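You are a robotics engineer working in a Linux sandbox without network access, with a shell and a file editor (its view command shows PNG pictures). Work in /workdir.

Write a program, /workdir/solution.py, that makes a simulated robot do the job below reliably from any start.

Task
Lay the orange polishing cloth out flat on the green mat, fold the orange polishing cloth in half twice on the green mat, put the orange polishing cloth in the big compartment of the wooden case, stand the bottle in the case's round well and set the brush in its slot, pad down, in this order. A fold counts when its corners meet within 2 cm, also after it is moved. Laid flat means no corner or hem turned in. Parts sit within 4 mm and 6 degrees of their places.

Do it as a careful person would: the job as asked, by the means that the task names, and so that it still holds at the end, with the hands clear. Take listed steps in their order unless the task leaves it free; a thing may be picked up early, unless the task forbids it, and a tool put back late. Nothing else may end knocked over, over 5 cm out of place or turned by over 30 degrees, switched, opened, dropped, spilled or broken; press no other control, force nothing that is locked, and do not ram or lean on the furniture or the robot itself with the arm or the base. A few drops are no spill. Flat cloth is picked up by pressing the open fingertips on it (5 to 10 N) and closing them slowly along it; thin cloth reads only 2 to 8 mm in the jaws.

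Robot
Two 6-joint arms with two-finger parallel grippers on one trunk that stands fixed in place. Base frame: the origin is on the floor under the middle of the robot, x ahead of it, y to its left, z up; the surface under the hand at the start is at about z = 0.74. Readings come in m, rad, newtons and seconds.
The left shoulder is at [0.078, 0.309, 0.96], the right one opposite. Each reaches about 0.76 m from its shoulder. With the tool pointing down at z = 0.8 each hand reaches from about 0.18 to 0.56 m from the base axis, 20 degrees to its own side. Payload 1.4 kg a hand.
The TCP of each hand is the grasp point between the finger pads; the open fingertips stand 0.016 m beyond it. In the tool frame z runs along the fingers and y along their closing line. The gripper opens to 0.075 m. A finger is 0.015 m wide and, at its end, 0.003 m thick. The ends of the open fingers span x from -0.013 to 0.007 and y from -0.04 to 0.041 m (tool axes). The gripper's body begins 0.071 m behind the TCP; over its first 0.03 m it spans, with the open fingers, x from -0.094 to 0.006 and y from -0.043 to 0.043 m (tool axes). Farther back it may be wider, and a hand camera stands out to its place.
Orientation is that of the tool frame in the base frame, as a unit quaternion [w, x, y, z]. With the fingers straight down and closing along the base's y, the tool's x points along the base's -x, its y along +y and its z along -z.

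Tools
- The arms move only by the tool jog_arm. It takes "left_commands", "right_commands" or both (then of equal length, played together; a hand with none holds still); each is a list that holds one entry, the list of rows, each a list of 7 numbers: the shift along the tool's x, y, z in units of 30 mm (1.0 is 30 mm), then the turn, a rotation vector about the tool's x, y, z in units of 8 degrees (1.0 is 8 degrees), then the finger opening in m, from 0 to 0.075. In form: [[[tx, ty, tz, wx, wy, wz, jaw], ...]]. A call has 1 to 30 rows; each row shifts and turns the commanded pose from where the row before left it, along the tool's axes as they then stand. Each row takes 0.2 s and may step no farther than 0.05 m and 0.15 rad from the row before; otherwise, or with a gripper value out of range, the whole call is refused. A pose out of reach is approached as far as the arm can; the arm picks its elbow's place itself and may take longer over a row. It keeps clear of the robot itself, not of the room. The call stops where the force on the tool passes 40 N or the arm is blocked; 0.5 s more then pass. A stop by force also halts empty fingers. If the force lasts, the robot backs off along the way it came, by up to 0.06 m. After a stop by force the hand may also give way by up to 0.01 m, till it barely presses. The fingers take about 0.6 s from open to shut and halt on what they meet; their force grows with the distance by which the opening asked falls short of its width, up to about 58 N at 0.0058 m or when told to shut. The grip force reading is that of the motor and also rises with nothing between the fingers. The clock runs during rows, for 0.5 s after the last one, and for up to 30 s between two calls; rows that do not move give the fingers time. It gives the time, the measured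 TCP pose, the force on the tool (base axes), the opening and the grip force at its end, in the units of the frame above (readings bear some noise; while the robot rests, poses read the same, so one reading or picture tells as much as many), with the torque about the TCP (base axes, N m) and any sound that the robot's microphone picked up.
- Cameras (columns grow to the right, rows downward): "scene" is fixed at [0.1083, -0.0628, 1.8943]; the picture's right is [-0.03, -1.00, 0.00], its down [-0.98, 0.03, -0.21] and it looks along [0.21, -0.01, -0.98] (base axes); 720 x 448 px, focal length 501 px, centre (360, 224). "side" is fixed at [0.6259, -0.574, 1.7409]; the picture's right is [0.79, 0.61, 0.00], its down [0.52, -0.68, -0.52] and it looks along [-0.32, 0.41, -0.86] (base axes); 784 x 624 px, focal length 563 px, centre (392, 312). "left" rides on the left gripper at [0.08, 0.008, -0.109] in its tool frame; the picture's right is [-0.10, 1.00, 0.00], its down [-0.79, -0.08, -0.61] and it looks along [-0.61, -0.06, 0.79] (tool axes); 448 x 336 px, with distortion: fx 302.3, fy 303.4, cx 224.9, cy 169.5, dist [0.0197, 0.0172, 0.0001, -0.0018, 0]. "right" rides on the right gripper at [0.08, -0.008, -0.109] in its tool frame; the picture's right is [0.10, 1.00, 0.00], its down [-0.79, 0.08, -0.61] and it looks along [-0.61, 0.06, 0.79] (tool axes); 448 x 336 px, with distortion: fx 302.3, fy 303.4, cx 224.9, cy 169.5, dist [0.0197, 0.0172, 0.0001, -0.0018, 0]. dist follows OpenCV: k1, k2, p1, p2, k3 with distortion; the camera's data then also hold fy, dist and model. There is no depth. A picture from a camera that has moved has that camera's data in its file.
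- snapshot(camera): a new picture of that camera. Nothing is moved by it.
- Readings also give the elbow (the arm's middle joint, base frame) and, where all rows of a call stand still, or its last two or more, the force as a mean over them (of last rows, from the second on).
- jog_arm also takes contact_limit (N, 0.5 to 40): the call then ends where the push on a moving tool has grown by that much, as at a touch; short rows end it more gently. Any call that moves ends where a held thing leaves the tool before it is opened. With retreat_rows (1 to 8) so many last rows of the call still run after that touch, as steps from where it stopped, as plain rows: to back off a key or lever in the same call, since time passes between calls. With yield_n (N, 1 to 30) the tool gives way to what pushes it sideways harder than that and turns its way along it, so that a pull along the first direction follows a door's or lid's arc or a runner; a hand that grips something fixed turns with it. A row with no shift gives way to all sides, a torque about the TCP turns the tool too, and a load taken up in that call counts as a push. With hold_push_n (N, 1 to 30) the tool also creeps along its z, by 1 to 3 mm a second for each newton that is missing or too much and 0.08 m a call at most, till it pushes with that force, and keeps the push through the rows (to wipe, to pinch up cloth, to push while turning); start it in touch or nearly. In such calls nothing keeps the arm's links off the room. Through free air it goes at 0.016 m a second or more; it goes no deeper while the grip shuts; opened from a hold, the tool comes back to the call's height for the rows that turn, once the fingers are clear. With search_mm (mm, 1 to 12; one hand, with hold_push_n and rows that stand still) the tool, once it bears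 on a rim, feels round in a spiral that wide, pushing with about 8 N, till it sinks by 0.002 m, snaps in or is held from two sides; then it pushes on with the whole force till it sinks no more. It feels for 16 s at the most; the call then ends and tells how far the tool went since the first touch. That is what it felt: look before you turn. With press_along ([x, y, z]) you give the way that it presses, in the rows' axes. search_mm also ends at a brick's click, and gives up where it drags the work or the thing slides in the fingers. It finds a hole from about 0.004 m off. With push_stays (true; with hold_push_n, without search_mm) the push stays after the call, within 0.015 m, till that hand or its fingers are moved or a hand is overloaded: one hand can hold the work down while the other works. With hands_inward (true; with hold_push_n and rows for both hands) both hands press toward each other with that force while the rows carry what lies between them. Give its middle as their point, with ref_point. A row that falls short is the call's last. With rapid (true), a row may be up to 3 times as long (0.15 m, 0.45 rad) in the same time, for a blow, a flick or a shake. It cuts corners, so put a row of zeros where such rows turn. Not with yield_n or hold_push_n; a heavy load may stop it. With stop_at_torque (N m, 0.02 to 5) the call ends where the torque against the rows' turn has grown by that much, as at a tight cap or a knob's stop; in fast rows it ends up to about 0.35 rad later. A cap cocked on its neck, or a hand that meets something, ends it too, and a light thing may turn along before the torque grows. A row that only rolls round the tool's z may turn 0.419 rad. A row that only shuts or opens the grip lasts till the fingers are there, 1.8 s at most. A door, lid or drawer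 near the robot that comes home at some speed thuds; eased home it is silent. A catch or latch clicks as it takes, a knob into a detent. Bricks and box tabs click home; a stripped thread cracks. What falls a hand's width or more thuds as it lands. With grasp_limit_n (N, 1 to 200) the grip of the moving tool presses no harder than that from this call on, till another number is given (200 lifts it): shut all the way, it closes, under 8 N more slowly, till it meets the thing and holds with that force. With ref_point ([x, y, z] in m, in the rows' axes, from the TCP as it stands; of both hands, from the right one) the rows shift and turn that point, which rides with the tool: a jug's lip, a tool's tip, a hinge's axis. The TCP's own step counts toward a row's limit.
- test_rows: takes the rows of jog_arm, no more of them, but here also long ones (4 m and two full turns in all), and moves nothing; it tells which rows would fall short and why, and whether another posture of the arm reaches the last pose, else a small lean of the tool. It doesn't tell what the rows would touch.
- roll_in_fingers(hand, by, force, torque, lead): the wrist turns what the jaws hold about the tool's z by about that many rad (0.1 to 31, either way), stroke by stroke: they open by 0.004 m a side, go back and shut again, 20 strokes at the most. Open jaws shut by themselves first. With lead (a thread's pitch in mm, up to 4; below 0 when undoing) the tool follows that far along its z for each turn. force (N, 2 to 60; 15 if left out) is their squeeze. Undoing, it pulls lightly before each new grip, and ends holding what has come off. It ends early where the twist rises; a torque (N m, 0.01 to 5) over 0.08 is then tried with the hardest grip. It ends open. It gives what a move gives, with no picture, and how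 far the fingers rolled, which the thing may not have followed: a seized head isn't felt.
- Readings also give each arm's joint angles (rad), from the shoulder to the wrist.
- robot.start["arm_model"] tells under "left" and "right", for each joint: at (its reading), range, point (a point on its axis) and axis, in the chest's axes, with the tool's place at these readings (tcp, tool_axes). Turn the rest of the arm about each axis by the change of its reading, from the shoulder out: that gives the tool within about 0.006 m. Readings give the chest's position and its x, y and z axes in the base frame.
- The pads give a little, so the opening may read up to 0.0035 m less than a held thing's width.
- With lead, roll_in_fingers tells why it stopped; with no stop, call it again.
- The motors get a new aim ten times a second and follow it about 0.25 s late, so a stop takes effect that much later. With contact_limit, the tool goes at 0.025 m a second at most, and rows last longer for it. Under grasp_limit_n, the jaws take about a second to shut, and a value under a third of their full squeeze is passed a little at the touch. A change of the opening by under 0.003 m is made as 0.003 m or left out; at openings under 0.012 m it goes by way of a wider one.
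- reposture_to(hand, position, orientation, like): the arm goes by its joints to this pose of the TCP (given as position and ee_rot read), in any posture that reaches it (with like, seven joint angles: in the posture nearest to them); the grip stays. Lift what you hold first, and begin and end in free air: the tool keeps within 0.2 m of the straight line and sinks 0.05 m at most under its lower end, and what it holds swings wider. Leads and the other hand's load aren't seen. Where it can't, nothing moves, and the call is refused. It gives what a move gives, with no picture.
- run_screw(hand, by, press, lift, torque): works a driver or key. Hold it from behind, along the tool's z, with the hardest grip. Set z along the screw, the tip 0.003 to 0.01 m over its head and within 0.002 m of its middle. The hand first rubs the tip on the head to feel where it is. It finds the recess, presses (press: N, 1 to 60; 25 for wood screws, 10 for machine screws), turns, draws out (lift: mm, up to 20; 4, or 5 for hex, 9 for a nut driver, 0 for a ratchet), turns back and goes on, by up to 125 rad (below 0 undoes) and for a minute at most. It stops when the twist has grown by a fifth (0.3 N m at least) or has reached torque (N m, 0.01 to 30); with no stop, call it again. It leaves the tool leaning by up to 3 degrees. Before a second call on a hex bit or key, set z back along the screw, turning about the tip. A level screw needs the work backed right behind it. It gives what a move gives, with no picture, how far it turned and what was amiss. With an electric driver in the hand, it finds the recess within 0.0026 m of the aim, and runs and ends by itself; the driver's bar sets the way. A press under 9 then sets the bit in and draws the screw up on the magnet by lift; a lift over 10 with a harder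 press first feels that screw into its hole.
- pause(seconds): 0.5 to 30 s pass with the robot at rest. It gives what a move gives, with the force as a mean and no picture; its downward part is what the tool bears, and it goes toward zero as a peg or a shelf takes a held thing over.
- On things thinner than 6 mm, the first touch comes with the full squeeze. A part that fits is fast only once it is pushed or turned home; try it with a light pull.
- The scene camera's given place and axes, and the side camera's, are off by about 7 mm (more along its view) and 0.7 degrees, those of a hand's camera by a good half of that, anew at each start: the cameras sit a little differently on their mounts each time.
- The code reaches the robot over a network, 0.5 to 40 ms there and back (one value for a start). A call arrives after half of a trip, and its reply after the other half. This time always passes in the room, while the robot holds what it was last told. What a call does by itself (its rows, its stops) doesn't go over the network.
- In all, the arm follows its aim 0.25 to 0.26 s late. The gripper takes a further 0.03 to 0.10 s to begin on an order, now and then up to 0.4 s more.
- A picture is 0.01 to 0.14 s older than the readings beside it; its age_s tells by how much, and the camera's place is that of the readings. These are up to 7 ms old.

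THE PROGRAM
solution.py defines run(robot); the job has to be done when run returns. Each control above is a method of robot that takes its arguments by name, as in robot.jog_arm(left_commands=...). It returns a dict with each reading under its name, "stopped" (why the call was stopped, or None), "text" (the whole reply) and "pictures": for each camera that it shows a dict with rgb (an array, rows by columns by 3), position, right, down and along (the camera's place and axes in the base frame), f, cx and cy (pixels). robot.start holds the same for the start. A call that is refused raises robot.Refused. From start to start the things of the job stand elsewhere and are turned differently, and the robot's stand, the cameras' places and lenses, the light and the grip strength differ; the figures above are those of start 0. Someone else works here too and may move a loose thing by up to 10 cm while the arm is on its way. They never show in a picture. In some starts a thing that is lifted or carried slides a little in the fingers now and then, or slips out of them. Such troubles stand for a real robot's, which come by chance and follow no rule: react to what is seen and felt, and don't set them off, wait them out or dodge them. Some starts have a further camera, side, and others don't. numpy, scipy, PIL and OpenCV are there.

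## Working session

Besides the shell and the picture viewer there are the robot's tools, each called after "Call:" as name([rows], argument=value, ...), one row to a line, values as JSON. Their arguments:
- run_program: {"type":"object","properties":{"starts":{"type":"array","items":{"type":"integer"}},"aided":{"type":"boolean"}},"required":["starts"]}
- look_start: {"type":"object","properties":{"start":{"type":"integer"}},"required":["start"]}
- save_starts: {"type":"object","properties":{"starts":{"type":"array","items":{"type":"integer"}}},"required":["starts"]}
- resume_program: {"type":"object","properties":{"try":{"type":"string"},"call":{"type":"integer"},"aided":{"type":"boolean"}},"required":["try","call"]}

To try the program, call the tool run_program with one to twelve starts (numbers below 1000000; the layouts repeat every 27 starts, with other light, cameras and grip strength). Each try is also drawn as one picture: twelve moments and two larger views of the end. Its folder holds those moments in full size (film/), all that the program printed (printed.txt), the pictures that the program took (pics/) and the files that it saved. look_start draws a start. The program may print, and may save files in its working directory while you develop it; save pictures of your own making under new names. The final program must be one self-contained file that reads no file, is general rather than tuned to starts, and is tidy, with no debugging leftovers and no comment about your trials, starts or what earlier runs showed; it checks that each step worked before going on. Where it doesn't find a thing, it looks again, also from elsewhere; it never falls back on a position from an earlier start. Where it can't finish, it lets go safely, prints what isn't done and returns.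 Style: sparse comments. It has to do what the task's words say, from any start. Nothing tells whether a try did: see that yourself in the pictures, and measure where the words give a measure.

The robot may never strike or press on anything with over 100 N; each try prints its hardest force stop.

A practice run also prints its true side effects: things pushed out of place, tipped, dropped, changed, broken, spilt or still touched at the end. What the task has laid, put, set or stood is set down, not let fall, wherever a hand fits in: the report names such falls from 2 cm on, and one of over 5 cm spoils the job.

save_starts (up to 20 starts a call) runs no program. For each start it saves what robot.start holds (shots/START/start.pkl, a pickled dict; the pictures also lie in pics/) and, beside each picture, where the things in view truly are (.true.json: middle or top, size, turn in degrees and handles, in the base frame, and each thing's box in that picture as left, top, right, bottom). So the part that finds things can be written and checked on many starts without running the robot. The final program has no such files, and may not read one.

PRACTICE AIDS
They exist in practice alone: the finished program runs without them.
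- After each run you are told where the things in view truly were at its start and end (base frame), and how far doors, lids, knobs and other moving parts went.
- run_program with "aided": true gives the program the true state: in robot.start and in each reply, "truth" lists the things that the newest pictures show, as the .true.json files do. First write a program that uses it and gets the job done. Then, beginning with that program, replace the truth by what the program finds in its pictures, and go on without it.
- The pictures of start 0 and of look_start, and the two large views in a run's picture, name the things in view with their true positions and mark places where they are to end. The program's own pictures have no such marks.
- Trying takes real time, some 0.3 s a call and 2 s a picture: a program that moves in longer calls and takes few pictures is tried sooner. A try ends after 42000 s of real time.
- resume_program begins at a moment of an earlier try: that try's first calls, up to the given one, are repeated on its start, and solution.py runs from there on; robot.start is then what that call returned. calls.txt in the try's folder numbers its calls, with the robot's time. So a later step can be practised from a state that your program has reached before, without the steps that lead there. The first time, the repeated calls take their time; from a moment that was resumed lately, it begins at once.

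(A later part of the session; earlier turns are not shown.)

```bash
cd /workdir && cat src/d_spread.py src/e_fold.py src/dev.py
```

```text
# ---------------------------------------------------------------- spreading the cloth

HEM = 0.008
ONE_LAYER = 0.0025


def survey(rig):
    views = rig.overview()
    shape = Shape(views, Grid(rig.mat.point(0, -0.1), 0.48, 0.0015), rig.obstacles)
    keep(rig, 'survey', views)  # DEV
    return shape


def lane(rig):
    """Where across the mat both arms work best."""
    return np.clip(-rig.mat.centre[1], -0.035, 0.035)


def inside(xy, inward, closing, gap):
    """The spot nearest to a corner at which both open fingertips stand on the cloth."""
    sides = [way(heading(inward) + turn) for turn in (-np.pi / 4, np.pi / 4)]
    return xy + sum(u * (HEM + 0.003 * abs(cross(u, closing)) + gap / 2 * abs(u @ closing)) for u in sides)


def closer(rig, arm, xy, inward):
    """The corner near `xy` as the hand's camera shows it, or None if there is no cloth there."""
    view = rig.look(arm)
    close = Shape([view], Grid(xy, 0.09, 0.0007), rig.obstacles)
    keep(rig, 'close', [view], xy=xy, corner=True)  # DEV
    if close.area < 0.001 or np.linalg.norm(close.ring - xy, axis=1).min() > 0.02:
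        return None
    for c in close.corners:
        if norm(c.xy - xy) < 0.015 and c.known > 0.5 and c.blunt < 0.01:
            return c.xy, c.inward
    return close.ring[np.argmin(np.linalg.norm(close.ring - xy, axis=1))], inward


def take(rig, corners, gap=GAP, slack=0.7, single=False):
    """Each arm pinches its corner (xy, inward, turn), the ridge being turned from the corner's middle line."""
    depth = dict.fromkeys(corners, 0.0)

    def places(arms):
        found = {}
        for arm in arms:
            xy, inward, turn = corners[arm]
            xy, ridge = xy + depth[arm] * inward, heading(inward) + turn
            R = pinch_tool(rig, arm, inside(xy, inward, way(ridge + np.pi / 2), gap), ridge, slack,
                           0.3 * (len(corners) - 1))
            if R is None:
                print('   no tool', arm.side, mm(xy - rig.mat.centre))  # DEV
                return None
            found[arm] = inside(xy, inward, R[:2, 1], gap), R
            arm.body = wrap(heading(inward) - facing(R))
        return found

    corners = dict(corners)
    for attempt in range(3):
        arms = [arm for arm in corners if not arm.holding]
        plan = places(arms)
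        if plan is None or not hover(rig, {arm: ((xy + corners[arm][0]) / 2, R) for arm, (xy, R) in plan.items()}, gap):
            return False
        for arm in arms:
            seen = closer(rig, arm, *corners[arm][:2])
            if seen is None:
                print('   not there')  # DEV
                return False
            corners[arm] = (*seen, corners[arm][2])
        plan = places(arms)
        if plan is None:
            return False
        pinch(rig, plan, gap)
        for arm in arms: d = np.linalg.norm(_data[-1]['own'][:, :2] - corners[arm][0], axis=1); print('   take', arm.side, mm(corners[arm][0] - rig.mat.centre), 'c%d miss %d' % (d.argmin(), 1000 * d.min()), 'body %.1f tilt %.2f gap %d' % (arm.body, np.arccos(-plan[arm][1][2, 2]), gap * 1000), 'w %d' % (arm.width * 1e4))  # DEV
        again = [arm for arm in arms if not arm.holding or single and attempt < 2 and arm.width > ONE_LAYER]
        if not again:
            return True
        gap += 0.01 * any(not arm.holding for arm in again)
        for arm in again:
            depth[arm] += 0.02 * bool(arm.holding)
        let_go(rig, again, gap)
    return False


def release(rig, arms):
    let_go(rig, arms)
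    rig.park(*arms)


def trail(rig, arm, length=0.33):
    """Lets the cloth hang from one hand and draws it out on the table, its tail towards the other arm."""
    mat, s = rig.mat, arm.sign
    start = mat.point(-0.10, -0.12 * s + (s < 0) * 0.04)
    start[1] = np.clip(start[1], -0.16, 0.06)
    along = unit([0.42, 0.9 * s])
    yaw = heading(-along) - arm.body
    here = tip(arm)
    carry(rig, {arm: [[*(here[:2] + start) / 2, length - 0.05, yaw], [*start, length + 0.02, yaw]]}, rest=2)
    carry(rig, {arm: [[*(start + along * 0.13), length - 0.08, yaw],
                      [*(start + along * (length + 0.04)), 0.035 + 0.015 * s, yaw]]}, speed=0.15, least=0.45)


def sweep(rig, span, path, inward, across=None, **options):
    """Takes both hands abreast through waypoints (x on the mat, height)."""
    across = lane(rig) if across is None else across
    carry(rig, {arm: [[*rig.mat.point(x, across + arm.sign * span / 2), height, -arm.sign * inward - arm.body]
                      for x, height in path] for arm in rig.arms}, **options)


def between(rig):
    return norm((tip(rig.left) - tip(rig.right))[:2])


def draw(rig, span, inward, start, end, height):
    """Lets the cloth hang between both hands and draws it down on the mat."""
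    sweep(rig, min(between(rig), span), [(0.0, 0.22)], inward, least=0.4)
    sweep(rig, span, [(start, 0.225)], inward, least=0.4, rest=2)
    say(rig, '  hang %.3f of %.3f' % (between(rig), span))  # DEV
    sweep(rig, span, [(start + 0.4 * (end - start), 0.165), (end, height)], inward, speed=0.15, least=0.4)


def lay_away(rig, inward):
    draw(rig, between(rig) + 0.012, inward, -0.16, 0.085, 0.015)


def lay_flat(rig, span):
    """Draws the cloth towards the robot; the hands touch down moving back, or the near hem would turn under."""
    draw(rig, span, np.pi / 4, min(0.18, 0.71 - rig.mat.centre[0]), -0.081, 0.027)
    sweep(rig, span, [(-0.076, 0.012), (-0.059, 0.006)], np.pi / 4, speed=0.08, least=0.4)
    places = {arm: (tip(arm)[:2], pinch_tool(rig, arm, tip(arm)[:2], facing(arm.aim[1]), 0.3, 0.3)) for arm in rig.arms}
    if all(R is not None for _, R in places.values()):
        iron(rig, places, shift=rig.mat.R[:2, :2] @ [-0.044, 0])


def first_hold(rig, shape, tried):
    for c, arm in product(shape.corners, (rig.right, rig.left)):
        fresh = all(norm(c.xy - xy) > 0.015 for xy in tried)
        if fresh and c.known > 0.5 and pinch_tool(rig, arm, c.xy + 0.03 * c.inward, heading(c.inward)) is not None:
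            tried.append(c.xy)
            return take(rig, {arm: (c.xy, c.inward, 0)}, 0.04)
    tried.clear()
    return False


def open_out(rig, holder):
    """From any hold to the farthest corner, from there to a neighbouring one; then lays the cloth down by these two.
    Returns whether its near edge is the one that was dragged, and so the clean one."""
    trail(rig, holder)
    free, shape, grip = rig.other(holder), survey(rig), tip(holder)[:2]
    far = np.linalg.norm(shape.ring - grip, axis=1)
    say(rig, 'trail %s far %.3f' % (holder.side, far.max()))  # DEV
    tails = [(c.xy, c.inward) for c in shape.corners if norm(c.xy - grip) > far.max() - 0.03]
    xy, inward = tails[0] if tails else (shape.ring[np.argmax(far)], shape.inward[np.argmax(far)])
    if not take(rig, {free: (xy, inward, 0)}, 0.036):
        return False
    lay_away(rig, np.pi / 2)
    release(rig, [holder])
    holder, free = free, holder
    shape, grip = survey(rig), tip(holder)[:2]
    say(rig, 'folded')  # DEV
    print('   corners', [(mm(c.xy - rig.mat.centre), mm(norm(c.xy - grip)), round(float(c.cost), 1), round(float(max(u @ unit(grip - c.xy) for u in c.sides)), 2), 'T' if np.linalg.norm(own(rig)[:, :2] - c.xy, axis=1).min() < 0.01 else '') for c in shape.corners[:3]])  # DEV
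    near = [c for c in shape.corners if 0.14 < norm(c.xy - grip) < 0.26 and c.xy[0] < grip[0] - 0.07]
    if not near:
        return False
    c = near[0]
    edge = max(c.sides, key=lambda u: u @ (grip - c.xy))
    clean = norm(c.xy - grip) > 0.185 and c.cost < 12 and edge @ unit(grip - c.xy) > 0.93
    if not take(rig, {free: (c.xy, c.inward, np.pi / 4 * np.sign(cross(c.inward, grip - c.xy)))}, single=True):
        return False
    clean = clean and max(arm.width for arm in rig.arms) < ONE_LAYER
    print('   clean', clean, mm(between(rig)))  # DEV
    if clean:
        lay_flat(rig, min(between(rig) + 0.025, 0.228))
    else:
        lay_away(rig, np.pi / 4)
    release(rig, rig.arms)
    return not clean


def stretch(rig, shape):
    """Drags the corners, two opposite ones at a time, to where those of the flat cloth belong."""
    centre = np.array([-0.008, lane(rig)])
    done, misfits = None, []
    for _ in range(4):
        misfits.append(shape.misfit((SIDE, SIDE))[2])
        corners, _ = shape.box()
        moves = {key: rig.mat.point(*(centre + np.array(key) * (SIDE / 2 + 0.002))) - xy for key, xy in corners.items()}
        say(rig, '  stretch misfit %d moves %d' % (1000 * misfits[-1], 1000 * max(map(norm, moves.values()))))  # DEV
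        if is_flat(rig, shape) or len(misfits) > 2 and misfits[-1] > 0.5 * misfits[-3]:
            break
        k = -done if done else max((1, -1), key=lambda k: max(moves[-k, 1] @ [-k, 1], moves[k, -1] @ [k, -1]))
        stroke(rig, {arm: (corners[key] - 0.014 * np.array(key), corners[key] - 0.014 * np.array(key) + moves[key], 3.0)
                     for arm, key in ((rig.left, (-k, 1)), (rig.right, (k, -1)))})
        shape, done = survey(rig), k
    return shape


def is_flat(rig, shape):
    centre, yaw, misfit = shape.misfit((SIDE, SIDE))
    return (misfit < 0.0065 and abs(yaw - rig.mat.yaw) < 0.12 and abs(rig.mat.local(centre)[1] - lane(rig)) < 0.02
            and (np.abs(rig.mat.local(shape.ring)) < MAT_HALF).all())


def relay(rig, shape, dragged):
    """Takes a half spread cloth by its near edge and lays it anew; turned over if that edge is in doubt."""
    corners, _ = shape.box()
    near, depth = corners[-1, 1] - corners[-1, -1], min(norm(corners[1, s] - corners[-1, s]) for s in (1, -1))
    clean = norm(near) > 0.22 and (dragged or depth > 0.24) and all(
        any(norm(c.xy - corners[-1, s]) < 0.012 and c.cost < 12 for c in shape.corners) for s in (1, -1))
    say(rig, 'relay clean %s' % clean)  # DEV
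    holds = {arm: (corners[-1, arm.sign], way(heading(near) - np.pi / 2 - arm.sign * np.pi / 4), -arm.sign * np.pi / 4)
             for arm in rig.arms}
    taken = take(rig, holds, slack=0.4)
    clean = clean and max(arm.width for arm in rig.arms) < ONE_LAYER
    if taken and clean:
        lay_flat(rig, min(between(rig) + 0.02, 0.238))
    elif taken:
        lay_away(rig, np.pi / 4)
    release(rig, rig.arms)
    return taken and not clean


def spread(rig):
    tried, relays, dragged = [], 0, False
    for _ in range(40):
        try:
            holder = next((arm for arm in rig.arms if arm.holding), None)
            if holder:
                release(rig, [rig.other(holder)])
                relays, dragged = 0, open_out(rig, holder)
                continue
            rig.park()
            shape = survey(rig)
            say(rig, 'free area %.2f stray %d' % (shape.area / SIDE ** 2, 1000 * shape.box()[1]))  # DEV
            if shape.area > 0.8 * SIDE ** 2 and shape.box()[1] < 0.012 and not dragged:
                shape = stretch(rig, shape)
            if is_flat(rig, shape):
                return shape
            if shape.area > 0.6 * SIDE ** 2 and relays < 4:
                relays, dragged = relays + 1, relay(rig, shape, dragged)
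            else:
                first_hold(rig, shape, tried)
        except Slipped as slip:
            print(slip)  # DEV
            dragged = False
    raise Failed("the cloth would not lie flat")


# ---------------------------------------------------------------- folding and packing the cloth

STRIP, SQUARE = (SIDE / 2, SIDE), (SIDE / 2, SIDE / 2)


def unmoved(rig, arm, shape):
    """Whether the hand's camera still finds the cloth where the survey did."""
    view = rig.look(arm)
    cloth, bare = (view.sample(mask, shape.grid.points(0.004)) > 0.5 for mask in cloth_pixels(view))
    depth = ndi.distance_transform_edt(shape.mask) - ndi.distance_transform_edt(~shape.mask)
    depth *= shape.grid.step
    wrong = bare & (depth > 0.012) | cloth & (depth < -0.012) & (depth > -0.03)
    print('   unmoved', arm.side, int(wrong.sum() * shape.grid.step ** 2 * 1e6))  # DEV
    return wrong.sum() * shape.grid.step ** 2 < 0.0005


def gather(rig, shape, spots, yaw, ridge, gap, push, least=0.0, floor=0.0):
    """Pinches up a ridge of the cloth at each arm's spot; `yaw` is the cloth's own."""
    places = {arm: (xy, pinch_tool(rig, arm, xy, yaw + ridge, 0.3, least, rig.home(rig.other(arm))))
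              for arm, xy in spots.items()}
    if any(R is None for _, R in places.values()):
        print('   no tool')  # DEV
        return False
    for arm, (_, R) in places.items():
        arm.body = wrap(yaw - facing(R))
        print('   tool %s yaw %.2f tilt %.2f' % (arm.side, facing(R), np.arccos(-R[2, 2])))  # DEV
    if not hover(rig, places, gap) or not all(unmoved(rig, arm, shape) for arm in places):
        return False
    if pinch(rig, places, gap, push, floor, 8):
        return True
    iron(rig, places, gap)
    return False


def fold_once(rig, shape):
    """Both hands lift the cloth by its middle line and lay it down with one half on the other."""
    centre, yaw, _ = shape.misfit((SIDE, SIDE))
    spots = {arm: centre + arm.sign * way(yaw + np.pi / 2) * (SIDE / 2 - 0.014) for arm in rig.arms}
    if not gather(rig, shape, spots, yaw, np.pi / 2, GAP, 7.0, 0.15):
        return False
    say(rig, 'pinched1')  # DEV
    span, manner = SIDE - 0.022, dict(inward=0, speed=0.1, least=0.2)
    manner["across"] = rig.mat.local(centre)[1]
    sweep(rig, span, [(rig.mat.local(centre)[0], 0.125)], **manner)
    manner["across"] = -0.005
    sweep(rig, span, [(0.05, 0.125)], rest=3, **manner)
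    say(rig, 'hang1', True)  # DEV
    sweep(rig, span, [(-0.01, 0.075), (-0.085, 0.012)], **manner)
    for arm in rig.arms:
        arm.holding = 0.0
    rig.grip(rig.arms, 0.03, 3)
    sweep(rig, span, [(-0.105, 0.02), (-0.115, 0.07)], **manner)
    return True


def tunnel(rig, shape, xy, ridge):
    """Draws both layers of a hem up into an arch under which a finger fits."""
    arm = rig.left
    R = pinch_tool(rig, arm, xy, ridge, 0.3)
    if R is None or not hover(rig, {arm: (xy, R)}, OPEN) or not unmoved(rig, arm, shape):
        return False
    rig.move({arm: [tipped(xy, h, R) for h in (0.03, 0.008)]}, speed=0.12)
    rig.send({arm: [(arm.pressing(tipped(xy, 0, R), f), OPEN) for f in np.linspace(0, 18, 4)]})
    rig.grip([arm], 0.032, 7)
    return rig.move({arm: [tipped(xy, h, R) for h in (0.008, 0.05)]}, speed=0.12)


def scoop(rig, xy, ahead, depth, gap):
    """Slides the left hand's lower finger under an edge and shuts the hand on it."""
    arm, toe = rig.left, np.array([0, gap / 2 + 0.003, TIP])

    def pose(R, advance, height):
        return at(xy + advance * way(ahead), height) - R @ toe, R

    tools = [tool(ahead + np.pi / 2 + turn, tilt, -0.85) for turn in (0, 0.15, 0.3) for tilt in (0, 0.15, 0.3)]
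    R = next((R for R in tools if min(arm.margin(pose(R, s, 0)) for s in (-0.012, depth)) > 0.1), None)
    if R is None:
        print('   no scoop tool')  # DEV
        return False
    rig.swing({arm: pose(R, -0.012, 0.06)}, jaw=gap)
    rig.move({arm: [pose(R, -0.012, 0.012), pose(R, -0.01, 0.001)]}, speed=0.1, rest=1)
    keep(rig, 'scoop', [rig.look(arm)])  # DEV
    print('   toe', mm(arm.pose[0] + R @ toe - at(xy)), arm.force)  # DEV
    rig.move({arm: pose(R, depth, 0.001)}, speed=0.04, rest=1)
    keep(rig, 'scoop', [rig.look(arm)])  # DEV
    print('   toe', mm(arm.pose[0] + R @ toe - at(xy)), arm.force)  # DEV
    rig.grip([arm], 0, 3)
    keep(rig, 'scoop', [rig.look(arm)])  # DEV
    arm.holding = 0.0007 if arm.width > 0.0007 else 0.0
    return arm.width > 0.0015


def convey(rig, path, yaw, speed=0.12):
    """Takes the left fingertips through (xy, height, lean), the hand leaning to the left at least that much."""
    arm, poses = rig.left, []
    for xy, height, lean in path:
        out = arm.bearing(xy)
        options = [tipped(xy, height, rot(tilt * np.array([np.sin(out), -np.cos(out), 0])) @ tool(yaw, 0, -lean))
                   for tilt in np.arange(0, 1.0, 0.04)]
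        poses.append(next((p for p in options if arm.margin(p) > 0.13), options[-1]))
    print('   convey', np.round([np.arccos(-R[2, 2]) for _, R in poses], 2))  # DEV
    return rig.move({arm: poses}, speed=speed)


def fold_twice(rig, shape):
    """The left hand takes the strip's left end by its faces and lays it on the right end."""
    arm, mat = rig.left, rig.mat
    centre, yaw, _ = shape.misfit(STRIP)
    left = way(yaw + np.pi / 2)
    end = centre + SIDE / 2 * left
    if not tunnel(rig, shape, end - 0.014 * left, yaw + np.pi / 2):
        return False
    say(rig, 'tunnel', True)  # DEV
    if not scoop(rig, end, yaw - np.pi / 2, 0.018, 0.03):
        return False
    say(rig, 'gripped')  # DEV
    grip = tip(arm)[:2]
    bite, aside = (end - grip) @ left, (grip - end) @ way(yaw)
    print('   bite', mm([bite, aside]))  # DEV
    convey(rig, [(grip, 0.03, 0.8), (mat.point(mat.local(grip)[0], 0.19), 0.06, 0.6)], mat.yaw)
    shape = survey(rig)
    say(rig, 'dragged', True)  # DEV
    corners, _ = shape.box()
    goal, yaw = (corners[1, -1] + corners[-1, -1]) / 2, heading(corners[1, -1] - corners[-1, -1])
    left = way(yaw + np.pi / 2)
    print('   goal', mm(goal - mat.centre), yaw)  # DEV
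    goal = goal + aside * way(yaw)
    path = [(0.18, 0.07, 0.55), (0.125, 0.09, 0.2), (0.07, 0.06, 0), (bite + 0.02, 0.03, 0), (bite + 0.005, 0.012, 0)]
    convey(rig, [(goal + s * left, height, lean) for s, height, lean in path], yaw)
    say(rig, 'down2', True)  # DEV
    arm.holding = 0.0
    rig.grip([arm], 0.02, 3)
    say(rig, 'open2')  # DEV
    convey(rig, [(goal - 0.015 * left, 0.012, 0), (goal - 0.015 * left, 0.06, 0)], yaw, 0.08)
    return True


def pack(rig, shape):
    """Takes the folded cloth by its crease and draws it over the case's wall into the big compartment."""
    arm, case = rig.left, rig.case
    centre, yaw, _ = shape.misfit(SQUARE)
    left = way(yaw + np.pi / 2)
    crease = centre + left * np.percentile((shape.ring - centre) @ left, 90)
    pin = centre - 0.04 * left
    R = reach(rig, rig.right, pin, 0.01, rig.right.bearing(pin), 0.5)[1]
    rig.swing({rig.right: tipped(pin, 0.06, R)}, jaw=0)
    rig.move({rig.right: tipped(pin, 0.008, R)}, speed=0.1)
    rig.send({rig.right: [(rig.right.pressing(tipped(pin, 0.003, R), 4), 0)] * 2})
    held = scoop(rig, crease, yaw - np.pi / 2, 0.02, 0.04)
    print('   apart', mm(apart({a: a.aim for a in rig.arms})))  # DEV
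    rig.move({rig.right: tipped(pin, 0.05, R)}, speed=0.1)
    rig.park(rig.right)
    if not held:
        return False
    say(rig, 'gripped3', True)  # DEV
    yaw = wrap(heading(case.R[:, 0]), np.pi)
    path = [(-0.14, 0.05, 0.7), (-0.06, 0.055, 0.55), (0.03, 0.05, 0.3), (0.07, FLOOR + 0.012, 0.15)]
    convey(rig, [(tip(arm)[:2], 0.03, 0.8)] + [(case.point((0, y)), h, lean) for y, h, lean in path[:2]], yaw, 0.1)
    say(rig, 'over3', True)  # DEV
    convey(rig, [(case.point((0, y)), h, lean) for y, h, lean in path[2:]], yaw, 0.1)
    say(rig, 'down3')  # DEV
    arm.holding = 0.0
    rig.grip([arm], 0.022, 3)
    convey(rig, [(case.point((0, 0.085)), FLOOR + 0.028, 0.15), (case.point((0, 0.085)), 0.1, 0.1)], yaw, 0.08)
    return True


# ---- DEV
import pickle, base64, time as _time
np.set_printoptions(precision=3, suppress=True, linewidth=170)
import builtins
def print(*a, **k):
    with open('log.txt', 'a') as f: builtins.print(*a, file=f, **k)
LIMIT = 600
class Spy:
    def __init__(s, robot):
        s.r = robot; s.start = robot.start; s.Refused = robot.Refused; s.truth = {}; s.n = 0; s.t = 0
        s.note(robot.start)
    def note(s, r):
        for x in r.get('truth', []): s.truth[x['name']] = x
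        s.t = r.get('time', s.t)
    def __getattr__(s, k):
        def f(**kw):
            if s.t > LIMIT: raise Failed('dev limit')
            r = getattr(s.r, k)(**kw); s.n += 1; s.note(r)
            if k == 'jog_arm':
                for l in r['text'].split('\n'):
                    if 'out of reach' in l: print('   !', s.n, l[:170])
                if r['stopped'] and 'contact_limit' not in kw: print('   ! stopped', s.n, r['stopped'])
            return r
        return f
def tru(rig, P):
    P = np.array(P, float); m = np.array(rig.robot.truth['green mat']['top'])
    P[..., :2] = (P[..., :2] - m[:2]) @ rig.mat.R[:2, :2].T + rig.mat.centre
    return P
def own(rig): return tru(rig, rig.robot.truth['orange polishing cloth']['own_corners'])
def mm(v): return np.round(np.asarray(v) * 1000).astype(int).tolist()
_states = {}
def checkpoint(rig, **extra):
    _states[rig.robot.n] = dict(mat=(rig.mat.centre, rig.mat.yaw), fixed=rig.fixed, wood=rig.wood, obstacles=rig.obstacles, extra=extra, truth=dict(rig.robot.truth),
        arms=[(a.error, a.command, a.jaw, a.holding, a.body) for a in rig.arms])
    pickle.dump(_states, open('state.pkl', 'wb'))
def say(rig, what, look=False, **extra):
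    if look: keep(rig, what, rig.overview()[::-1])
    checkpoint(rig, **extra)
    t = rig.robot.truth.get('orange polishing cloth')
    if t is None or what in ('over', 'stowed', 'cal'): print('[%d %.0fs] %s' % (rig.robot.n, rig.robot.t, what)); return
    print('[%d %.0fs] %s open %.2f top %d' % (rig.robot.n, rig.robot.t, what, t['lies_open'], 1000 * (t['top_z'] - TABLE)),
          str(mm(own(rig) - at(rig.mat.centre))).replace(' ', ''), 'w', mm([a.width * 10 for a in rig.arms]))
    if t['top_z'] < 0.7: raise Failed('fell')
def begin(robot):
    rig = Rig(Spy(robot))
    if RESUME:
        now = np.r_[rig.left.reading[0], rig.right.reading[0]]
        def off(z):
            a, b = z[1]['truth'].get('orange polishing cloth'), rig.robot.truth.get('orange polishing cloth')
            return norm(np.r_[z[1]['arms'][0][1][0], z[1]['arms'][1][1][0]] - now) + (norm(np.array(a['own_corners']) - b['own_corners']) if b else 0)
        n, s = min(pickle.loads(base64.b64decode(RESUME)), key=off)
        if 'orange polishing cloth' not in rig.robot.truth:
            rig.robot.snapshot(camera='scene'); n, s = min(pickle.loads(base64.b64decode(RESUME)), key=off); n += 1
        rig.mat = Mat(*s['mat']); rig.fixed = s['fixed']; rig.robot.n = n
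        rig.robot.truth = {**s['truth'], **rig.robot.truth}
        for a, z in zip(rig.arms, s['arms']): a.error, a.command, a.jaw, a.holding, a.body = z
        rig.wood, rig.obstacles = s['wood'], s['obstacles']
        rig.extra = s['extra']
    else:
        rig.calibrate(); say(rig, 'cal')
    return rig
def run(robot):
    try: main(robot)
    except Exception:
        import traceback; print('EXC', traceback.format_exc().strip().split('\n')[-1], [(f.name, f.lineno) for f in traceback.extract_tb(__import__('sys').exc_info()[2])][1:-2])
_data = []
def keep(rig, label, views, **extra):
    t = rig.robot.truth.get('orange polishing cloth')
    _data.append(dict(label=label, n=rig.robot.n, views=[dict(v.__dict__) for v in views], mat=(rig.mat.centre, rig.mat.yaw), own=own(rig) if t else None,
                      truth=dict(rig.robot.truth), tips=[tip(a) if a.holding else None for a in rig.arms], **extra))
    pickle.dump(_data[-1], open('d%03d.pkl' % len(_data), 'wb'))
def tell(rig, what, thing, view=None):
    name = {'Bottle': 'cleaner bottle', 'Brush': 'record brush', 'Case': 'wooden case'}[type(thing).__name__]
    t = rig.robot.truth.get(name)
    if view is not None: keep(rig, what, [view], thing=(type(thing).__name__, thing.p, thing.R))
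    if t is None: print('  [%d] %s %s' % (rig.robot.n, what, name), mm(thing.p), 's%.2f' % thing.score); return
    c = thing.p + thing.R[:, 2] * {'Bottle': 0.049, 'Brush': 0.015, 'Case': 0.018}[type(thing).__name__]
    T = tru(rig, t['centre'])
    cs = rig.robot.truth.get('wooden case')
    print('  [%d] %-9s %-6s err %s s%.2f tilt %.1f/%s yaw %.1f/%s' % (rig.robot.n, what, name.split()[-1], np.round((c - T) * 1000, 1), thing.score, np.degrees(np.arccos(min(1, thing.R[2, 2]))), t['tilt'],
          np.degrees(heading(thing.R[:, 0]) - rig.mat.yaw), t['yaw'] + 90), 'in case', mm(np.array(t['centre']) - [*cs['centre'][:2], TABLE]) if cs else '')
```

```bash
cd /workdir && cat src/f_things.py src/g_stow.py; cat src/exp22.py src/exp26.py; cat tools/build.py tools/cl.py
```

```text
# ---------------------------------------------------------------- seeing the case, the bottle and the brush

TRAY, FLOOR, FRAME, RIM = 0.005, 0.010, 0.0205, 0.031
WELL, SLOT, BAY = np.array([0.0555, -0.0855]), np.array([-0.0275, -0.0855]), np.array([0.0, 0.03])
TRAY_CENTRE, TRAY_HALF = np.array([0.0, 0.042]), np.array([0.0975, 0.1675])


def circle(radius, z, centre=(0, 0), count=24):
    a = np.linspace(0, 2 * np.pi, count + 1)
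    return np.c_[centre[0] + radius * np.cos(a), centre[1] + radius * np.sin(a), np.full(len(a), z)]


def frame(half, z, centre=(0, 0)):
    signs = np.array([(1, 1), (-1, 1), (-1, -1), (1, -1), (1, 1)])
    return np.c_[signs * half + centre, np.full(5, z)]


def segments(line):
    return np.stack([line[:-1], line[1:]], 1)


def turned_to(edges, eye, side):
    """The edges of a level ring whose inner (1) or outer (-1) side faces the eye."""
    return edges[side * cross(edges[:, 1] - edges[:, 0], eye - edges[:, 0]) > 0]


def silhouette(points, eye):
    hull = ConvexHull(points)
    front = hull.equations @ np.r_[eye, 1] > 0
    face, corner = np.nonzero(front[:, None] & ~front[hull.neighbors])
    return points[np.stack([hull.simplices[face, corner - 1], hull.simplices[face, corner - 2]], 1)]


class Thing:
    """A rigid thing of known shape, whose pose is found by laying its edges on those in pictures."""
    spacing = 0.003

    def __init__(self, p, R=np.eye(3)):
        self.p, self.R = np.array(p, float), R
        self.score = self.faintest = self.cover = self.sunk = 0.0

    def point(self, xy):
        return (self.p + self.R[:, :2] @ xy)[:2]

    def local(self, xy):
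        return (np.asarray(xy)[:2] - self.p[:2]) @ self.R[:2, :2]

    def contrast(self, step):
        return np.linalg.norm(step, axis=2)

    def probes(self, view, pixels):
        eye = (view.pos - self.p) @ self.R
        ends = self.edges(eye)
        run = np.r_[0, np.cumsum(np.linalg.norm(ends[:, 1] - ends[:, 0], axis=1))]
        marks = np.arange(self.spacing / 2, run[-1], self.spacing)
        i = np.searchsorted(run, marks) - 1
        along = unit(ends[i, 1] - ends[i, 0])
        P = ends[i, 0] + along * (marks - run[i])[:, None]
        across = unit(np.cross(along, P - eye)) * np.linalg.norm(P - eye, axis=1, keepdims=True) * pixels / view.K[0, 0]
        weight = np.linalg.norm(np.cross(along, unit(P - eye)), axis=1) * (P[:, 2] >= self.sunk)
        return np.vstack([P + across, P - across]), weight / weight.sum()

    def fit(self, view, shift, turn=0.0, rise=0.0, tilt=0.0):
        """Searches round the present pose, drawing ever closer round the best of many trials."""
        random = np.random.default_rng(0)
        doubt, moved = np.array([shift, shift, rise, tilt, tilt, turn]), np.zeros(6)
        spread = np.diag(doubt)
        for pixels in (2.0,) * 4 + (1.4,) * 3 + (1.0,) * 4:
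            trials = np.vstack([np.zeros(6), random.normal(size=(400, 6)) @ spread])
            p, R = self.p + trials[:, :3], Rotation.from_rotvec(trials[:, 3:]).as_matrix() @ self.R
            probes, weight = self.probes(view, pixels)
            seen = view.sample(view.tones(pixels), p[:, None] + probes @ R.transpose(0, 2, 1), np.nan)
            step = self.contrast(seen[:, :len(weight)] - seen[:, len(weight):])
            step = step / (step + 0.25)
            self.cover = np.isfinite(step[0]) @ weight
            cost = 0.004 * (self.cover + 0.01) * (((moved + trials) / (doubt + 1e-9)) ** 2).sum(1)
            best = np.argsort(cost - np.nan_to_num(step, nan=0.3) @ weight)[:16]
            self.p, self.R, moved = p[best[0]], R[best[0]], moved + trials[best[0]]
            spread = np.linalg.qr(np.vstack([(trials[best] - trials[best[0]]) / 5, 0.3 * spread]))[1]
        shown = np.isfinite(step[best[0]]) & (weight > 0)
        self.score = self.faintest = 0.0
        if weight[shown].sum() > 0.05:
            self.score = np.average(step[best[0], shown], weights=weight[shown])
            self.faintest = np.percentile(np.nan_to_num(step[best[0], weight > 0], nan=0.3), 15)
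        return self

    def colour(self, view, points):
        """The median colour, as against the table's, at these points."""
        return np.median(view.sample(chroma(view.rgb) - view.wood, (self.p + points @ self.R.T)[None])[0], 0)


class Case(Thing):
    spacing = 0.004

    def contrast(self, step):
        return np.maximum(step @ [-0.6, -0.3, -0.7], 0)

    def edges(self, eye):
        bay, floor = (segments(frame((0.083, 0.083), z, BAY)) for z in (RIM, FLOOR))
        top, foot = (segments(frame((0.091, 0.121), z)) for z in (RIM, TRAY))
        small = frame((0.083, 0.0275), RIM, (0, WELL[1])), frame((0.049, 0.016), FRAME, SLOT), circle(0.0177, RIM, WELL)
        return np.vstack([bay, turned_to(floor, eye, 1), turned_to(top, eye, 1), turned_to(foot, eye, -1),
                          *map(segments, small)])


class Bottle(Thing):
    name, handle, gap, mouth = "bottle", 0.058, OPEN, RIM
    toe, lean, play = np.array([-0.017, 0, 0]), np.array([0, -0.2, 0]), np.array([0.0032, 0, 0])
    body = np.vstack([circle(r, z) for r, z in ((0.0145, 0), (0.01675, 0.002), (0.01675, 0.0667), (0.0095, 0.0775))])
    cap = np.vstack([circle(0.01025, 0.0775), circle(0.01025, 0.0985)])
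    bulk = np.vstack([body, cap])

    def edges(self, eye):
        rings = np.vstack([segments(circle(0.017, z)) for z in (0.0156, 0.0512, 0.059)])
        in_sight = (rings[:, 0, :2] * (eye - rings[:, 0])[:, :2]).sum(1) > 0
        return np.vstack([silhouette(self.body, eye), silhouette(self.cap, eye), rings[in_sight]])

    def shows(self, view):
        band = circle(0.017, 0.055)
        band = band[(band[:, :2] * unit((view.pos - self.p) @ self.R)[:2]).sum(1).argsort()[-7:]]
        print('      band', self.colour(view, band), '%.2f %.2f' % (self.score, self.faintest))  # DEV
        return self.score > 0.47 and self.colour(view, band)[1] < -0.7


class Brush(Thing):
    name, handle, gap, mouth = "brush", 0.029, 0.05, FRAME
    toe, lean, play = np.array([-0.048, -0.015, 0]), np.array([0.2, -0.2, 0]), np.array([0.006, 0.0035, 0])
    bulk = np.vstack([frame(half, z) for half, z in (
        ((0.048, 0.015), 0), ((0.0465, 0.015), 0.026), ((0.0465, 0.0124), 0.029), ((0.044, 0.01), 0.0302))])

    def edges(self, eye):
        return np.vstack([silhouette(self.bulk, eye), turned_to(segments(frame((0.0475, 0.0143), 0.006)), eye, -1)])

    def shows(self, view):
        red, yellow, light = self.colour(view, np.linspace((-0.04, 0, 0.03), (0.04, 0, 0.03), 9))
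        print('      back %.2f %.2f %.2f  %.2f %.2f' % (red, yellow, light, self.score, self.faintest))  # DEV
        return self.score > 0.5 and self.faintest > 0.25 and abs(red - 0.3 * yellow) < 0.12 and yellow > -0.2


def patches(grid, mask, size, rim, count):
    """The likeliest places and yaws of a rectangle that is filled by the mask and stands apart from the rest of it."""
    kernel = Grid((0, 0), int((norm(size) / 2 + rim) / grid.step + 1) * grid.step, grid.step)
    yaws, scores = np.arange(-np.pi / 2, np.pi / 2, np.pi / 36), []
    for yaw in yaws:
        over = (np.abs(kernel.xy @ rot([0, 0, yaw])[:2, :2]) - np.array(size) / 2).max(-1)
        inner, outer = over < 0, (over > 0) & (over < rim)
        scores.append(cv2.filter2D(mask.astype(np.float32), -1, inner / inner.sum() - outer / outer.sum()))
    best = np.max(scores, 0)
    peaks = np.argwhere((best == ndi.maximum_filter(best, 9)) & (best > 0))
    peaks = sorted(map(tuple, peaks), key=lambda c: -best[c])[:count]
    return [(grid.xy[c], yaws[np.argmax([s[c] for s in scores])], best[c]) for c in peaks]


def plan_view(rig, view, height):
    grid = Grid(rig.mat.point(0, 0.25), 0.52, 0.004)
    return grid, np.moveaxis(view.sample(chroma(view.rgb) - view.wood, grid.points(height), np.nan), -1, 0)


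def support(rig, xy):
    """The height at which a thing stands at this place."""
    local = rig.case.local(xy)
    if norm(local - WELL) < 0.006 or (np.abs(local - SLOT) < 0.006).all() or (np.abs(local - BAY) < 0.075).all():
        return FLOOR
    return TRAY if (np.abs(local - TRAY_CENTRE) < TRAY_HALF).all() else 0.0


def find_case(rig, views):
    found = []
    for view in views:
        grid, (red, yellow, light) = plan_view(rig, view, FRAME)
        felt = (light < -0.55) & (red > -0.4) | (red > 0.15)
        found += [Case(at(xy), rot([0, 0, yaw + flip])).fit(view, 0.005, 0.03) for flip in (0, np.pi)
                  for xy, yaw, fill in patches(grid, felt, (0.182, 0.242), 0.016, 2) if fill > 0.35]
    return max((c for c in found if c.cover > 0.7 and c.score > 0.36), key=lambda c: c.score, default=None)


def find_brush(rig, view):
    grid, (red, yellow, light) = plan_view(rig, view, 0.03)
    even = ndi.morphological_gradient(np.nan_to_num(light), 2) < 0.15
    wood = (np.abs(red - 0.3 * yellow) < 0.1) & (yellow > -0.15) & (light > -0.6)
    return [Brush(at(xy, support(rig, xy)), rot([0, 0, yaw])).fit(view, 0.004, 0.06)
            for xy, yaw, fill in patches(grid, wood * (0.6 + 0.4 * even), (0.094, 0.028), 0.012, 6) if fill > 0.1]


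def find_bottle(rig, view):
    grid, (red, yellow, light) = plan_view(rig, view, 0.062)
    blue = np.nan_to_num(np.clip(np.minimum(-red, -yellow) / 0.15 - 1.5, 0, 1.5) * (light > -0.8))
    return [Bottle(at(xy, support(rig, xy))).fit(view, 0.007)
            for xy, _, fill in patches(grid, blue, (0.025, 0.025), 0.012, 4) if fill > 0.15]


# ---------------------------------------------------------------- stowing the bottle and the brush

def inspect(rig, arm, point, height=0.15):
    """A picture from the hand, taken as steeply over the point as the arm can."""
    for tilt in np.arange(-0.1, 1.0, 0.05):
        R = tool(arm.bearing(point), tilt)
        sight, p = R @ unit([-0.42, 0, 1]), point - R @ arm.lens
        pose = p + sight * (TABLE + height - (p + R @ POINT)[2]) / sight[2], R
        if arm.margin(pose) > 0.1 and clear(rig, pose):
            break
    rig.swing({arm: pose})
    return rig.look(arm)


def vantages(rig):
    """Ever new sets of pictures: from the fixed cameras, then from the hand at several places."""
    for spot in (None, None, (0, 0.3), (0, 0.5), (0.15, 0.55), (0.15, 0.3), None):
        if spot is None:
            rig.park()
            yield rig.overview() + [rig.look(rig.left)]
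        else:
            yield [inspect(rig, rig.left, at(rig.mat.point(*spot)), 0.22)]


def locate_case(rig):
    for views in vantages(rig):
        rig.case = find_case(rig, views)
        if rig.case:
            rig.obstacles = [(rig.case.point(TRAY_CENTRE), np.abs(rig.case.R[:2, :2]) @ TRAY_HALF, 0.035)]
            return views
    raise Failed("the case is not to be seen")


def locate(rig, kind):
    """The thing as the hand's camera shows it from close by."""
    find = find_bottle if kind is Bottle else find_brush
    for views in chain([locate_case(rig)], vantages(rig)):
        found = sorted((t for view in views for t in find(rig, view)), key=lambda t: -t.score - t.faintest)
        for thing in found[:2]:
            tell(rig, 'coarse', thing)  # DEV
            view = inspect(rig, rig.left, thing.p + thing.R[:, 2] * 0.03)
            thing.fit(view, 0.006, 0.06)
            tell(rig, 'close', thing, view)  # DEV
            if thing.shows(view) or thing.fit(view, 0.005, 0.1, 0.005, 0.12).shows(view):
                return thing
    raise Failed("the %s is not to be seen" % kind.name)


def settle(rig, arm, pose, within, **options):
    """Goes to the pose and makes up for what the soft joints leave."""
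    if not rig.move({arm: pose}, rest=1, **options):
        return False
    for _ in range(4):
        (p, R), miss = arm.aim, pose[0] - arm.pose[0]
        if norm(miss * [1, 1, 0.4]) < within or norm(miss) > 0.008:
            break
        rig.move({arm: (p + 0.8 * miss, R)}, rest=1)
    print('     settle', _, np.round((pose[0] - arm.pose[0]) * 1000, 1))  # DEV
    return norm(pose[0] - arm.pose[0]) < 0.005


def holding(thing, hold):
    """The tool's pose for this pose of the thing; `hold` is the tool's pose in the thing's frame."""
    return thing.p + thing.R @ hold[0], thing.R @ hold[1]


def hold_of(thing, pose):
    return thing.R.T @ (pose[0] - thing.p), thing.R.T @ pose[1]


def held(kind, hold, pose):
    R = pose[1] @ hold[1].T
    return kind(pose[0] - R @ hold[0], R)


def raised(pose, height):
    return pose[0] + UP * height, pose[1]


def upright(rig, kind, xy, height):
    yaw = rig.left.bearing(xy) if kind is Bottle else wrap(heading(rig.case.R[:, 0]), np.pi)
    return kind(at(xy, height), rot([0, 0, yaw]))


def berth(rig, kind, height=FLOOR):
    return upright(rig, kind, rig.case.point(WELL if kind is Bottle else SLOT), height)


def route(rig, thing, detour):
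    """Poses on the way to the berth; the detour leads low round the case instead of over the cloth."""
    kind, (x, y) = type(thing), rig.case.local(thing.p)
    if detour and kind is Bottle and (y > 0.135 or x > 0.11):
        stops = [(x, y, 0.022), (0.128, min(y, 0.25), 0.022), (0.128, WELL[1], 0.022), (0.128, WELL[1], 0.046)]
        stops = [upright(rig, kind, rig.case.point(stop[:2]), stop[2]) for stop in stops]
        return stops + [berth(rig, kind, 0.046)]
    return [kind(at(thing.p, 0.06), thing.R), berth(rig, kind, 0.06), berth(rig, kind, 0.046)]


def plan_grasp(rig, thing):
    """A hold, and a route, that the arm can keep from end to end."""
    arm, kind = rig.left, type(thing)
    ahead = way(arm.bearing(thing.p))
    if kind is Bottle:
        side = unit(np.cross(thing.R[:, 2], np.r_[ahead, 0]))
        thing.R = np.c_[np.cross(side, thing.R[:, 2]), side, thing.R[:, 2]]
    elif thing.R[:2, 0] @ ahead < 0:
        thing.R = thing.R @ rot([0, 0, np.pi])
    for detour, most in ((True, 0.75), (False, 1.0)):
        stops = route(rig, thing, detour)
        for tilt in np.arange(0.3, most, 0.05):
            hold = UP * kind.handle, tool(0, tilt)
            if min(arm.margin(holding(t, hold)) for t in [thing, berth(rig, kind), *stops]) > 0.13:
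                print('   tilt', tilt, detour)  # DEV
                return hold, detour
    raise Failed("the %s is out of reach" % kind.name)


def pick(rig, thing, hold):
    """Grips the thing, making sure on the way that it is still there; returns the hold as it came out."""
    arm = rig.left
    for back, go in ((0.075, rig.swing), (0.03, rig.move)):
        p, R = holding(thing, hold)
        go({arm: (p - R[:, 2] * back, R)}, jaw=thing.gap, rest=1)
        view = rig.look(arm)
        thing.fit(view, 0.004, 0.03 * isinstance(thing, Brush))
        tell(rig, 'near', thing, view)  # DEV
        if not thing.shows(view):
            return None
    if not settle(rig, arm, holding(thing, hold), 0.0015, speed=0.06):
        return None
    rig.grip([arm], 0, 2, grasp_limit_n=25)
    print('   width', arm.width, arm.grip)  # DEV
    view = rig.look(arm)
    thing.fit(view, 0.002, 0.02 * isinstance(thing, Brush))
    tell(rig, 'gripped', thing, view)  # DEV
    if not (0.026 < arm.width < 0.036 and thing.shows(view)):
        return None
    arm.holding = 0.02
    return hold_of(thing, arm.pose)


def review(rig, kind, hold):
    """Looks at the held thing over its berth: corrects the case's pose and returns the hold as it now is."""
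    view = rig.look(rig.left)
    tell(rig, 'expected', held(kind, hold, view.tool))  # DEV
    near, far = (held(kind, hold, view.tool).fit(view, 0.001 * k, 0.01 * (kind is Brush), 0.004 * k, 0.03 * k)
                 for k in (1, 3))
    thing = far if far.score > near.score + 0.08 else near
    tell(rig, 'carried', thing, view)  # DEV
    view.hide(thing.p + thing.bulk @ thing.R.T)
    rig.case.fit(view, 0.003, 0.005)
    tell(rig, 'case', rig.case)  # DEV
    return hold_of(thing, view.tool) if thing.shows(view) and rig.case.score > 0.3 else None


def leaning(goal, shift, height, roll, pitch):
    """The thing over its berth, its toe dipped and shifted towards the nearest walls."""
    R = goal.R @ rot(goal.lean * [0, pitch, 0]) @ rot(goal.lean * [roll, 0, 0])
    toe = goal.p + goal.R @ (goal.toe - goal.play * shift) + UP * (goal.mouth - FLOOR + height)
    return type(goal)(toe - R @ goal.toe, R)


def insert(rig, kind, hold):
    """Dips one edge of the held thing into its berth, sets it against the wall, rights it and lets it down."""
    arm, goal, depth = rig.left, berth(rig, kind), kind.mouth - FLOOR
    above, entered = (-1, 0.003, 1, 1, 0), (0, -0.01, 0, 0, 1.2)
    settle(rig, arm, holding(leaning(goal, *above[:4]), hold), 0.001, speed=0.08)
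    slack = (arm.aim[0] - arm.pose[0]) * [1, 1, 0]

    def follow(*path):
        steps = []
        for *stage, push in np.vstack([np.linspace(a, b, 4)[1:] for a, b in zip(path, path[1:])]):
            p, R = holding(leaning(goal, *stage), hold)
            steps.append((arm.pressing((p + slack * stage[3], R), push, -hold[0] @ hold[1]), 0))
        rig.send({arm: steps + steps[-1:]})
        print('      path', np.round(1000 * (held(kind, hold, arm.pose).p - goal.p), 1), arm.force)  # DEV
        return held(kind, hold, arm.pose).p[2] - goal.p[2]

    return (follow(above, (-1, -0.005, 1, 1, 1.2), (0.75, -0.006, 1, 1, 1.2), (0.65, -0.007, 0, 1, 1.2),
                   (0.5, -0.009, 0, 0.3, 1.2), entered) < depth - 0.004
            and follow(entered, (-0.35, -depth - 0.004, 0, 0, 1.5)) < 0.004)


def withdraw(rig, kind):
    arm = rig.left
    arm.holding = 0.0
    rig.grip([arm], 0.041, 2, grasp_limit_n=200)
    rig.move({arm: raised(arm.pose, 0.03)}, speed=0.08)
    here = tip(arm)
    rig.move({arm: reach(rig, arm, here[:2], 0.13, facing(arm.aim[1]), np.arccos(-arm.aim[1][2, 2]))}, jaw=kind.gap)


def is_stowed(rig, kind):
    view = inspect(rig, rig.left, berth(rig, kind, 0.04).p)
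    thing = berth(rig, kind)
    thing.sunk = kind.mouth - FLOOR
    shown = thing.fit(view, 0.004, 0.03 * (kind is Brush)).shows(view)
    tell(rig, 'end', thing, view)  # DEV
    view.hide(thing.p + thing.bulk @ thing.R.T)
    rig.case.fit(view, 0.004, 0.01)
    tell(rig, 'case', rig.case)  # DEV
    goal = berth(rig, kind)
    print('      off', np.round(1000 * (thing.p - goal.p), 1))  # DEV
    return shown and norm(thing.p - goal.p) < 0.0035 and (kind is Bottle or norm(thing.R[:, 0] - goal.R[:, 0]) < 0.07)


def stow(rig, kind):
    arm = rig.left
    for _ in range(8):
        thing = locate(rig, kind)
        if norm(thing.p - berth(rig, kind).p) < 0.008 and is_stowed(rig, kind):
            return
        hold, detour = plan_grasp(rig, thing)
        try:
            hold = pick(rig, thing, hold)
            if hold:
                stops = route(rig, thing, detour)
                rig.move({arm: [holding(stop, hold) for stop in stops]}, speed=0.13, rest=1)
                say(rig, 'over')  # DEV
                for _ in range(3):
                    seen = review(rig, kind, hold)
                    if seen and insert(rig, kind, seen):
                        break
                    rig.move({arm: holding(berth(rig, kind, 0.046), seen or hold)}, speed=0.08, rest=1)
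                else:
                    back = [holding(stop, seen or hold) for stop in stops[::-1] + [thing]]
                    rig.move({arm: back}, speed=0.13, rest=1)
        except Slipped:
            print('SLIPPED')  # DEV
            hold = None
        withdraw(rig, kind)
        if hold and is_stowed(rig, kind):
            say(rig, 'stowed')  # DEV
            return
    raise Failed("the %s would not go into its place" % kind.name)
def closeups(rig, what):
    P = own(rig)
    rig.park(); views = rig.overview()[::-1]
    c = at(rig.robot.truth['orange polishing cloth']['centre'] if 'centre' in rig.robot.truth['orange polishing cloth'] else P.mean(0))
    arm = rig.left if c[1] > -0.04 else rig.right
    keep(rig, what, views + [inspect(rig, arm, c, 0.17)])
    rig.park(); say(rig, what)
def cloth_part(rig, shape, stage=0):
    if stage < 1:
        say(rig, 'FLAT')
        if not fold_once(rig, shape): raise Failed('fold1')
        closeups(rig, 'ONCE'); shape = survey(rig)
        print('   strip misfit', mm(shape.misfit(STRIP)[2]))
    if stage < 2:
        if not fold_twice(rig, shape): raise Failed('fold2')
        closeups(rig, 'TWICE'); shape = survey(rig)
        print('   square misfit', mm(shape.misfit(SQUARE)[2]))
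    if not pack(rig, shape): raise Failed('pack')
    closeups(rig, 'PACKED')
def main(robot):
    global LIMIT
    LIMIT = 800
    rig = begin(robot)
    locate_case(rig)
    shape = spread(rig)
    LIMIT = 2000
    cloth_part(rig, shape)
def closeups(rig, what):
    rig.park(); views = rig.overview()[::-1]
    c = at(rig.robot.truth['orange polishing cloth']['centre'])
    arm = rig.left if c[1] > -0.04 else rig.right
    keep(rig, what, views + [inspect(rig, arm, c, 0.16)])
    rig.park(); say(rig, what)
def blade(xy, height, ahead, lean, gap, side):
    R = tool(ahead - side * np.pi / 2, 0, side * lean)
    toe = np.array([-0.003, -side * (gap / 2 + 0.003), TIP])
    return (at(xy, height) - R @ toe, R), toe
def scoop(rig, arm, xy, ahead, side, depth, lean=0.9, gap=0.03, push=1.5):
    d = way(ahead)
    pose = lambda s, h: blade(xy + s * d, h, ahead, lean, gap, side)[0]
    toe = blade(xy, 0, ahead, lean, gap, side)[1]
    print('  margin %.2f' % min(arm.margin(pose(-0.015, 0)), arm.margin(pose(depth, 0))), clear(rig, pose(0, 0)))
    rig.swing({arm: pose(-0.015, 0.05)}, jaw=gap)
    rig.move({arm: pose(-0.012, 0.005)}, speed=0.1)
    rig.send({arm: [(arm.pressing(pose(s, 0), push, toe), gap) for s in np.r_[-0.012, np.arange(-0.012, depth, 0.005), depth]]})
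    p, R = arm.pose
    print('   toe', mm((p + R @ toe - at(xy)) @ np.r_[d, 0]), mm((p + R @ toe)[2] - TABLE), 'F', arm.force)
    keep(rig, 'scoop', [rig.look(arm)])
    rig.grip([arm], 0, 3)
    print('   w', mm(arm.width * 10), 'tip', mm(tip(arm) - [*xy, 0]))
    keep(rig, 'scoop', [rig.look(arm)])
def main(robot):
    rig = begin(robot)
    global LIMIT
    LIMIT = 3000
    arm = rig.right
    shape = survey(rig)
    centre, yaw, _ = shape.misfit(STRIP)
    d = way(yaw + np.pi / 2)
    say(rig, 'START')
    scoop(rig, arm, centre - 0.125 * d, heading(d), 1, 0.022)
    say(rig, 'gripped', True)
    R0 = arm.aim[1]
    end = centre + 0.105 * d
    R1 = reach(rig, arm, end, 0.012, yaw)[1]
    path = [(-0.085, 0.035, 0.1), (-0.05, 0.065, 0.4), (0, 0.085, 0.8), (0.055, 0.06, 1), (0.09, 0.03, 1), (0.105, 0.014, 1)]
    poses = [tipped(centre + s * d, h, blend((0, R0), (0, R1), t)[1]) for s, h, t in path]
    rig.move({arm: poses[:3]}, speed=0.15); say(rig, 'mid', True)
    rig.move({arm: poses[3:]}, speed=0.12); say(rig, 'down', True)
    print('   tip', mm(tip(arm) - [*rig.mat.centre, 0]))
    rig.grip([arm], 0.025, 3); say(rig, 'open')
    rig.move({arm: [tipped(end + s * d, h, R1) for s, h in ((0.04, 0.012), (0.05, 0.06))]}, speed=0.1)
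    closeups(rig, 'TWICE')
import sys,pickle,base64,glob
# build.py part part ... [@run:n ...]
res=[];parts=[]
for a in sys.argv[1:]:
    if a[0]=='@':
        d,n=a[1:].split(':');n=int(n)
        res.append((n,pickle.load(open(f'/workdir/runs/{d}/state.pkl','rb'))[n]))
    else: parts+=('a_core b_hands c_see d_spread e_fold f_things g_stow dev'.split() if a=='ALL' else [a])
s=''.join(open(f'/workdir/src/{p}.py').read() for p in parts)
if 'dev' in parts: s+='\nRESUME = '+(repr(base64.b64encode(pickle.dumps(res))) if res else 'None')+'\n'
compile(s,'solution.py','exec')
open('/workdir/solution.py','w').write(s)
import sys,glob,pickle,os,numpy as np,cv2
sys.path.insert(0,'/workdir/tools')
from drawshape import mkview, Mat, at
# cl.py labels W run.. : for each kept set, all views cropped round the cloth (one row each)
labs,W=sys.argv[1].split(','),int(sys.argv[2]);ims=[];H=float(os.environ.get('H',0.12));cols=int(os.environ.get('C',4))
VS=[int(x) for x in os.environ.get('V','0,2').split(',')]
for d in sys.argv[3:]:
    for f in sorted(glob.glob(d+'/d[0-9]*.pkl')):
        r=pickle.load(open(f,'rb'))
        if r['label'].split()[0] not in labs: continue
        t=r['truth']['orange polishing cloth'];c=np.array(t.get('centre',t.get('middle')))
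        for i in VS:
            v=mkview(r['views'][min(i,len(r['views'])-1)])
            u=v.project(c[None])[0];h=H*v.K[0,0]/np.linalg.norm(c-v.pos)
            M=np.array([[W/2/h,0,W/2-u[0]*W/2/h],[0,W/2/h,W/2-u[1]*W/2/h]])
            im=cv2.warpAffine(v.rgb,M,(W,W),flags=cv2.INTER_CUBIC)[...,::-1].copy()
            if os.environ.get('D'):
                for p in v.project(r['own']): cv2.circle(im,tuple(int(x) for x in M@[*p,1]),2,(255,0,0),-1)
            cv2.putText(im,'%s %s %d'%(d.rstrip('/').split('/')[-1].replace('_start',':'),r['label'],r['n']),(3,12),0,0.42,(255,255,255),1)
            ims.append(im)
if os.environ.get('S'): a,b=os.environ['S'].split(':');ims=ims[int(a):int(b)]
cols=min(cols,len(ims))
while len(ims)%cols: ims.append(np.zeros_like(ims[0]))
cv2.imwrite('/workdir/view/t.png',np.vstack([np.hstack(ims[i:i+cols]) for i in range(0,len(ims),cols)]))
```

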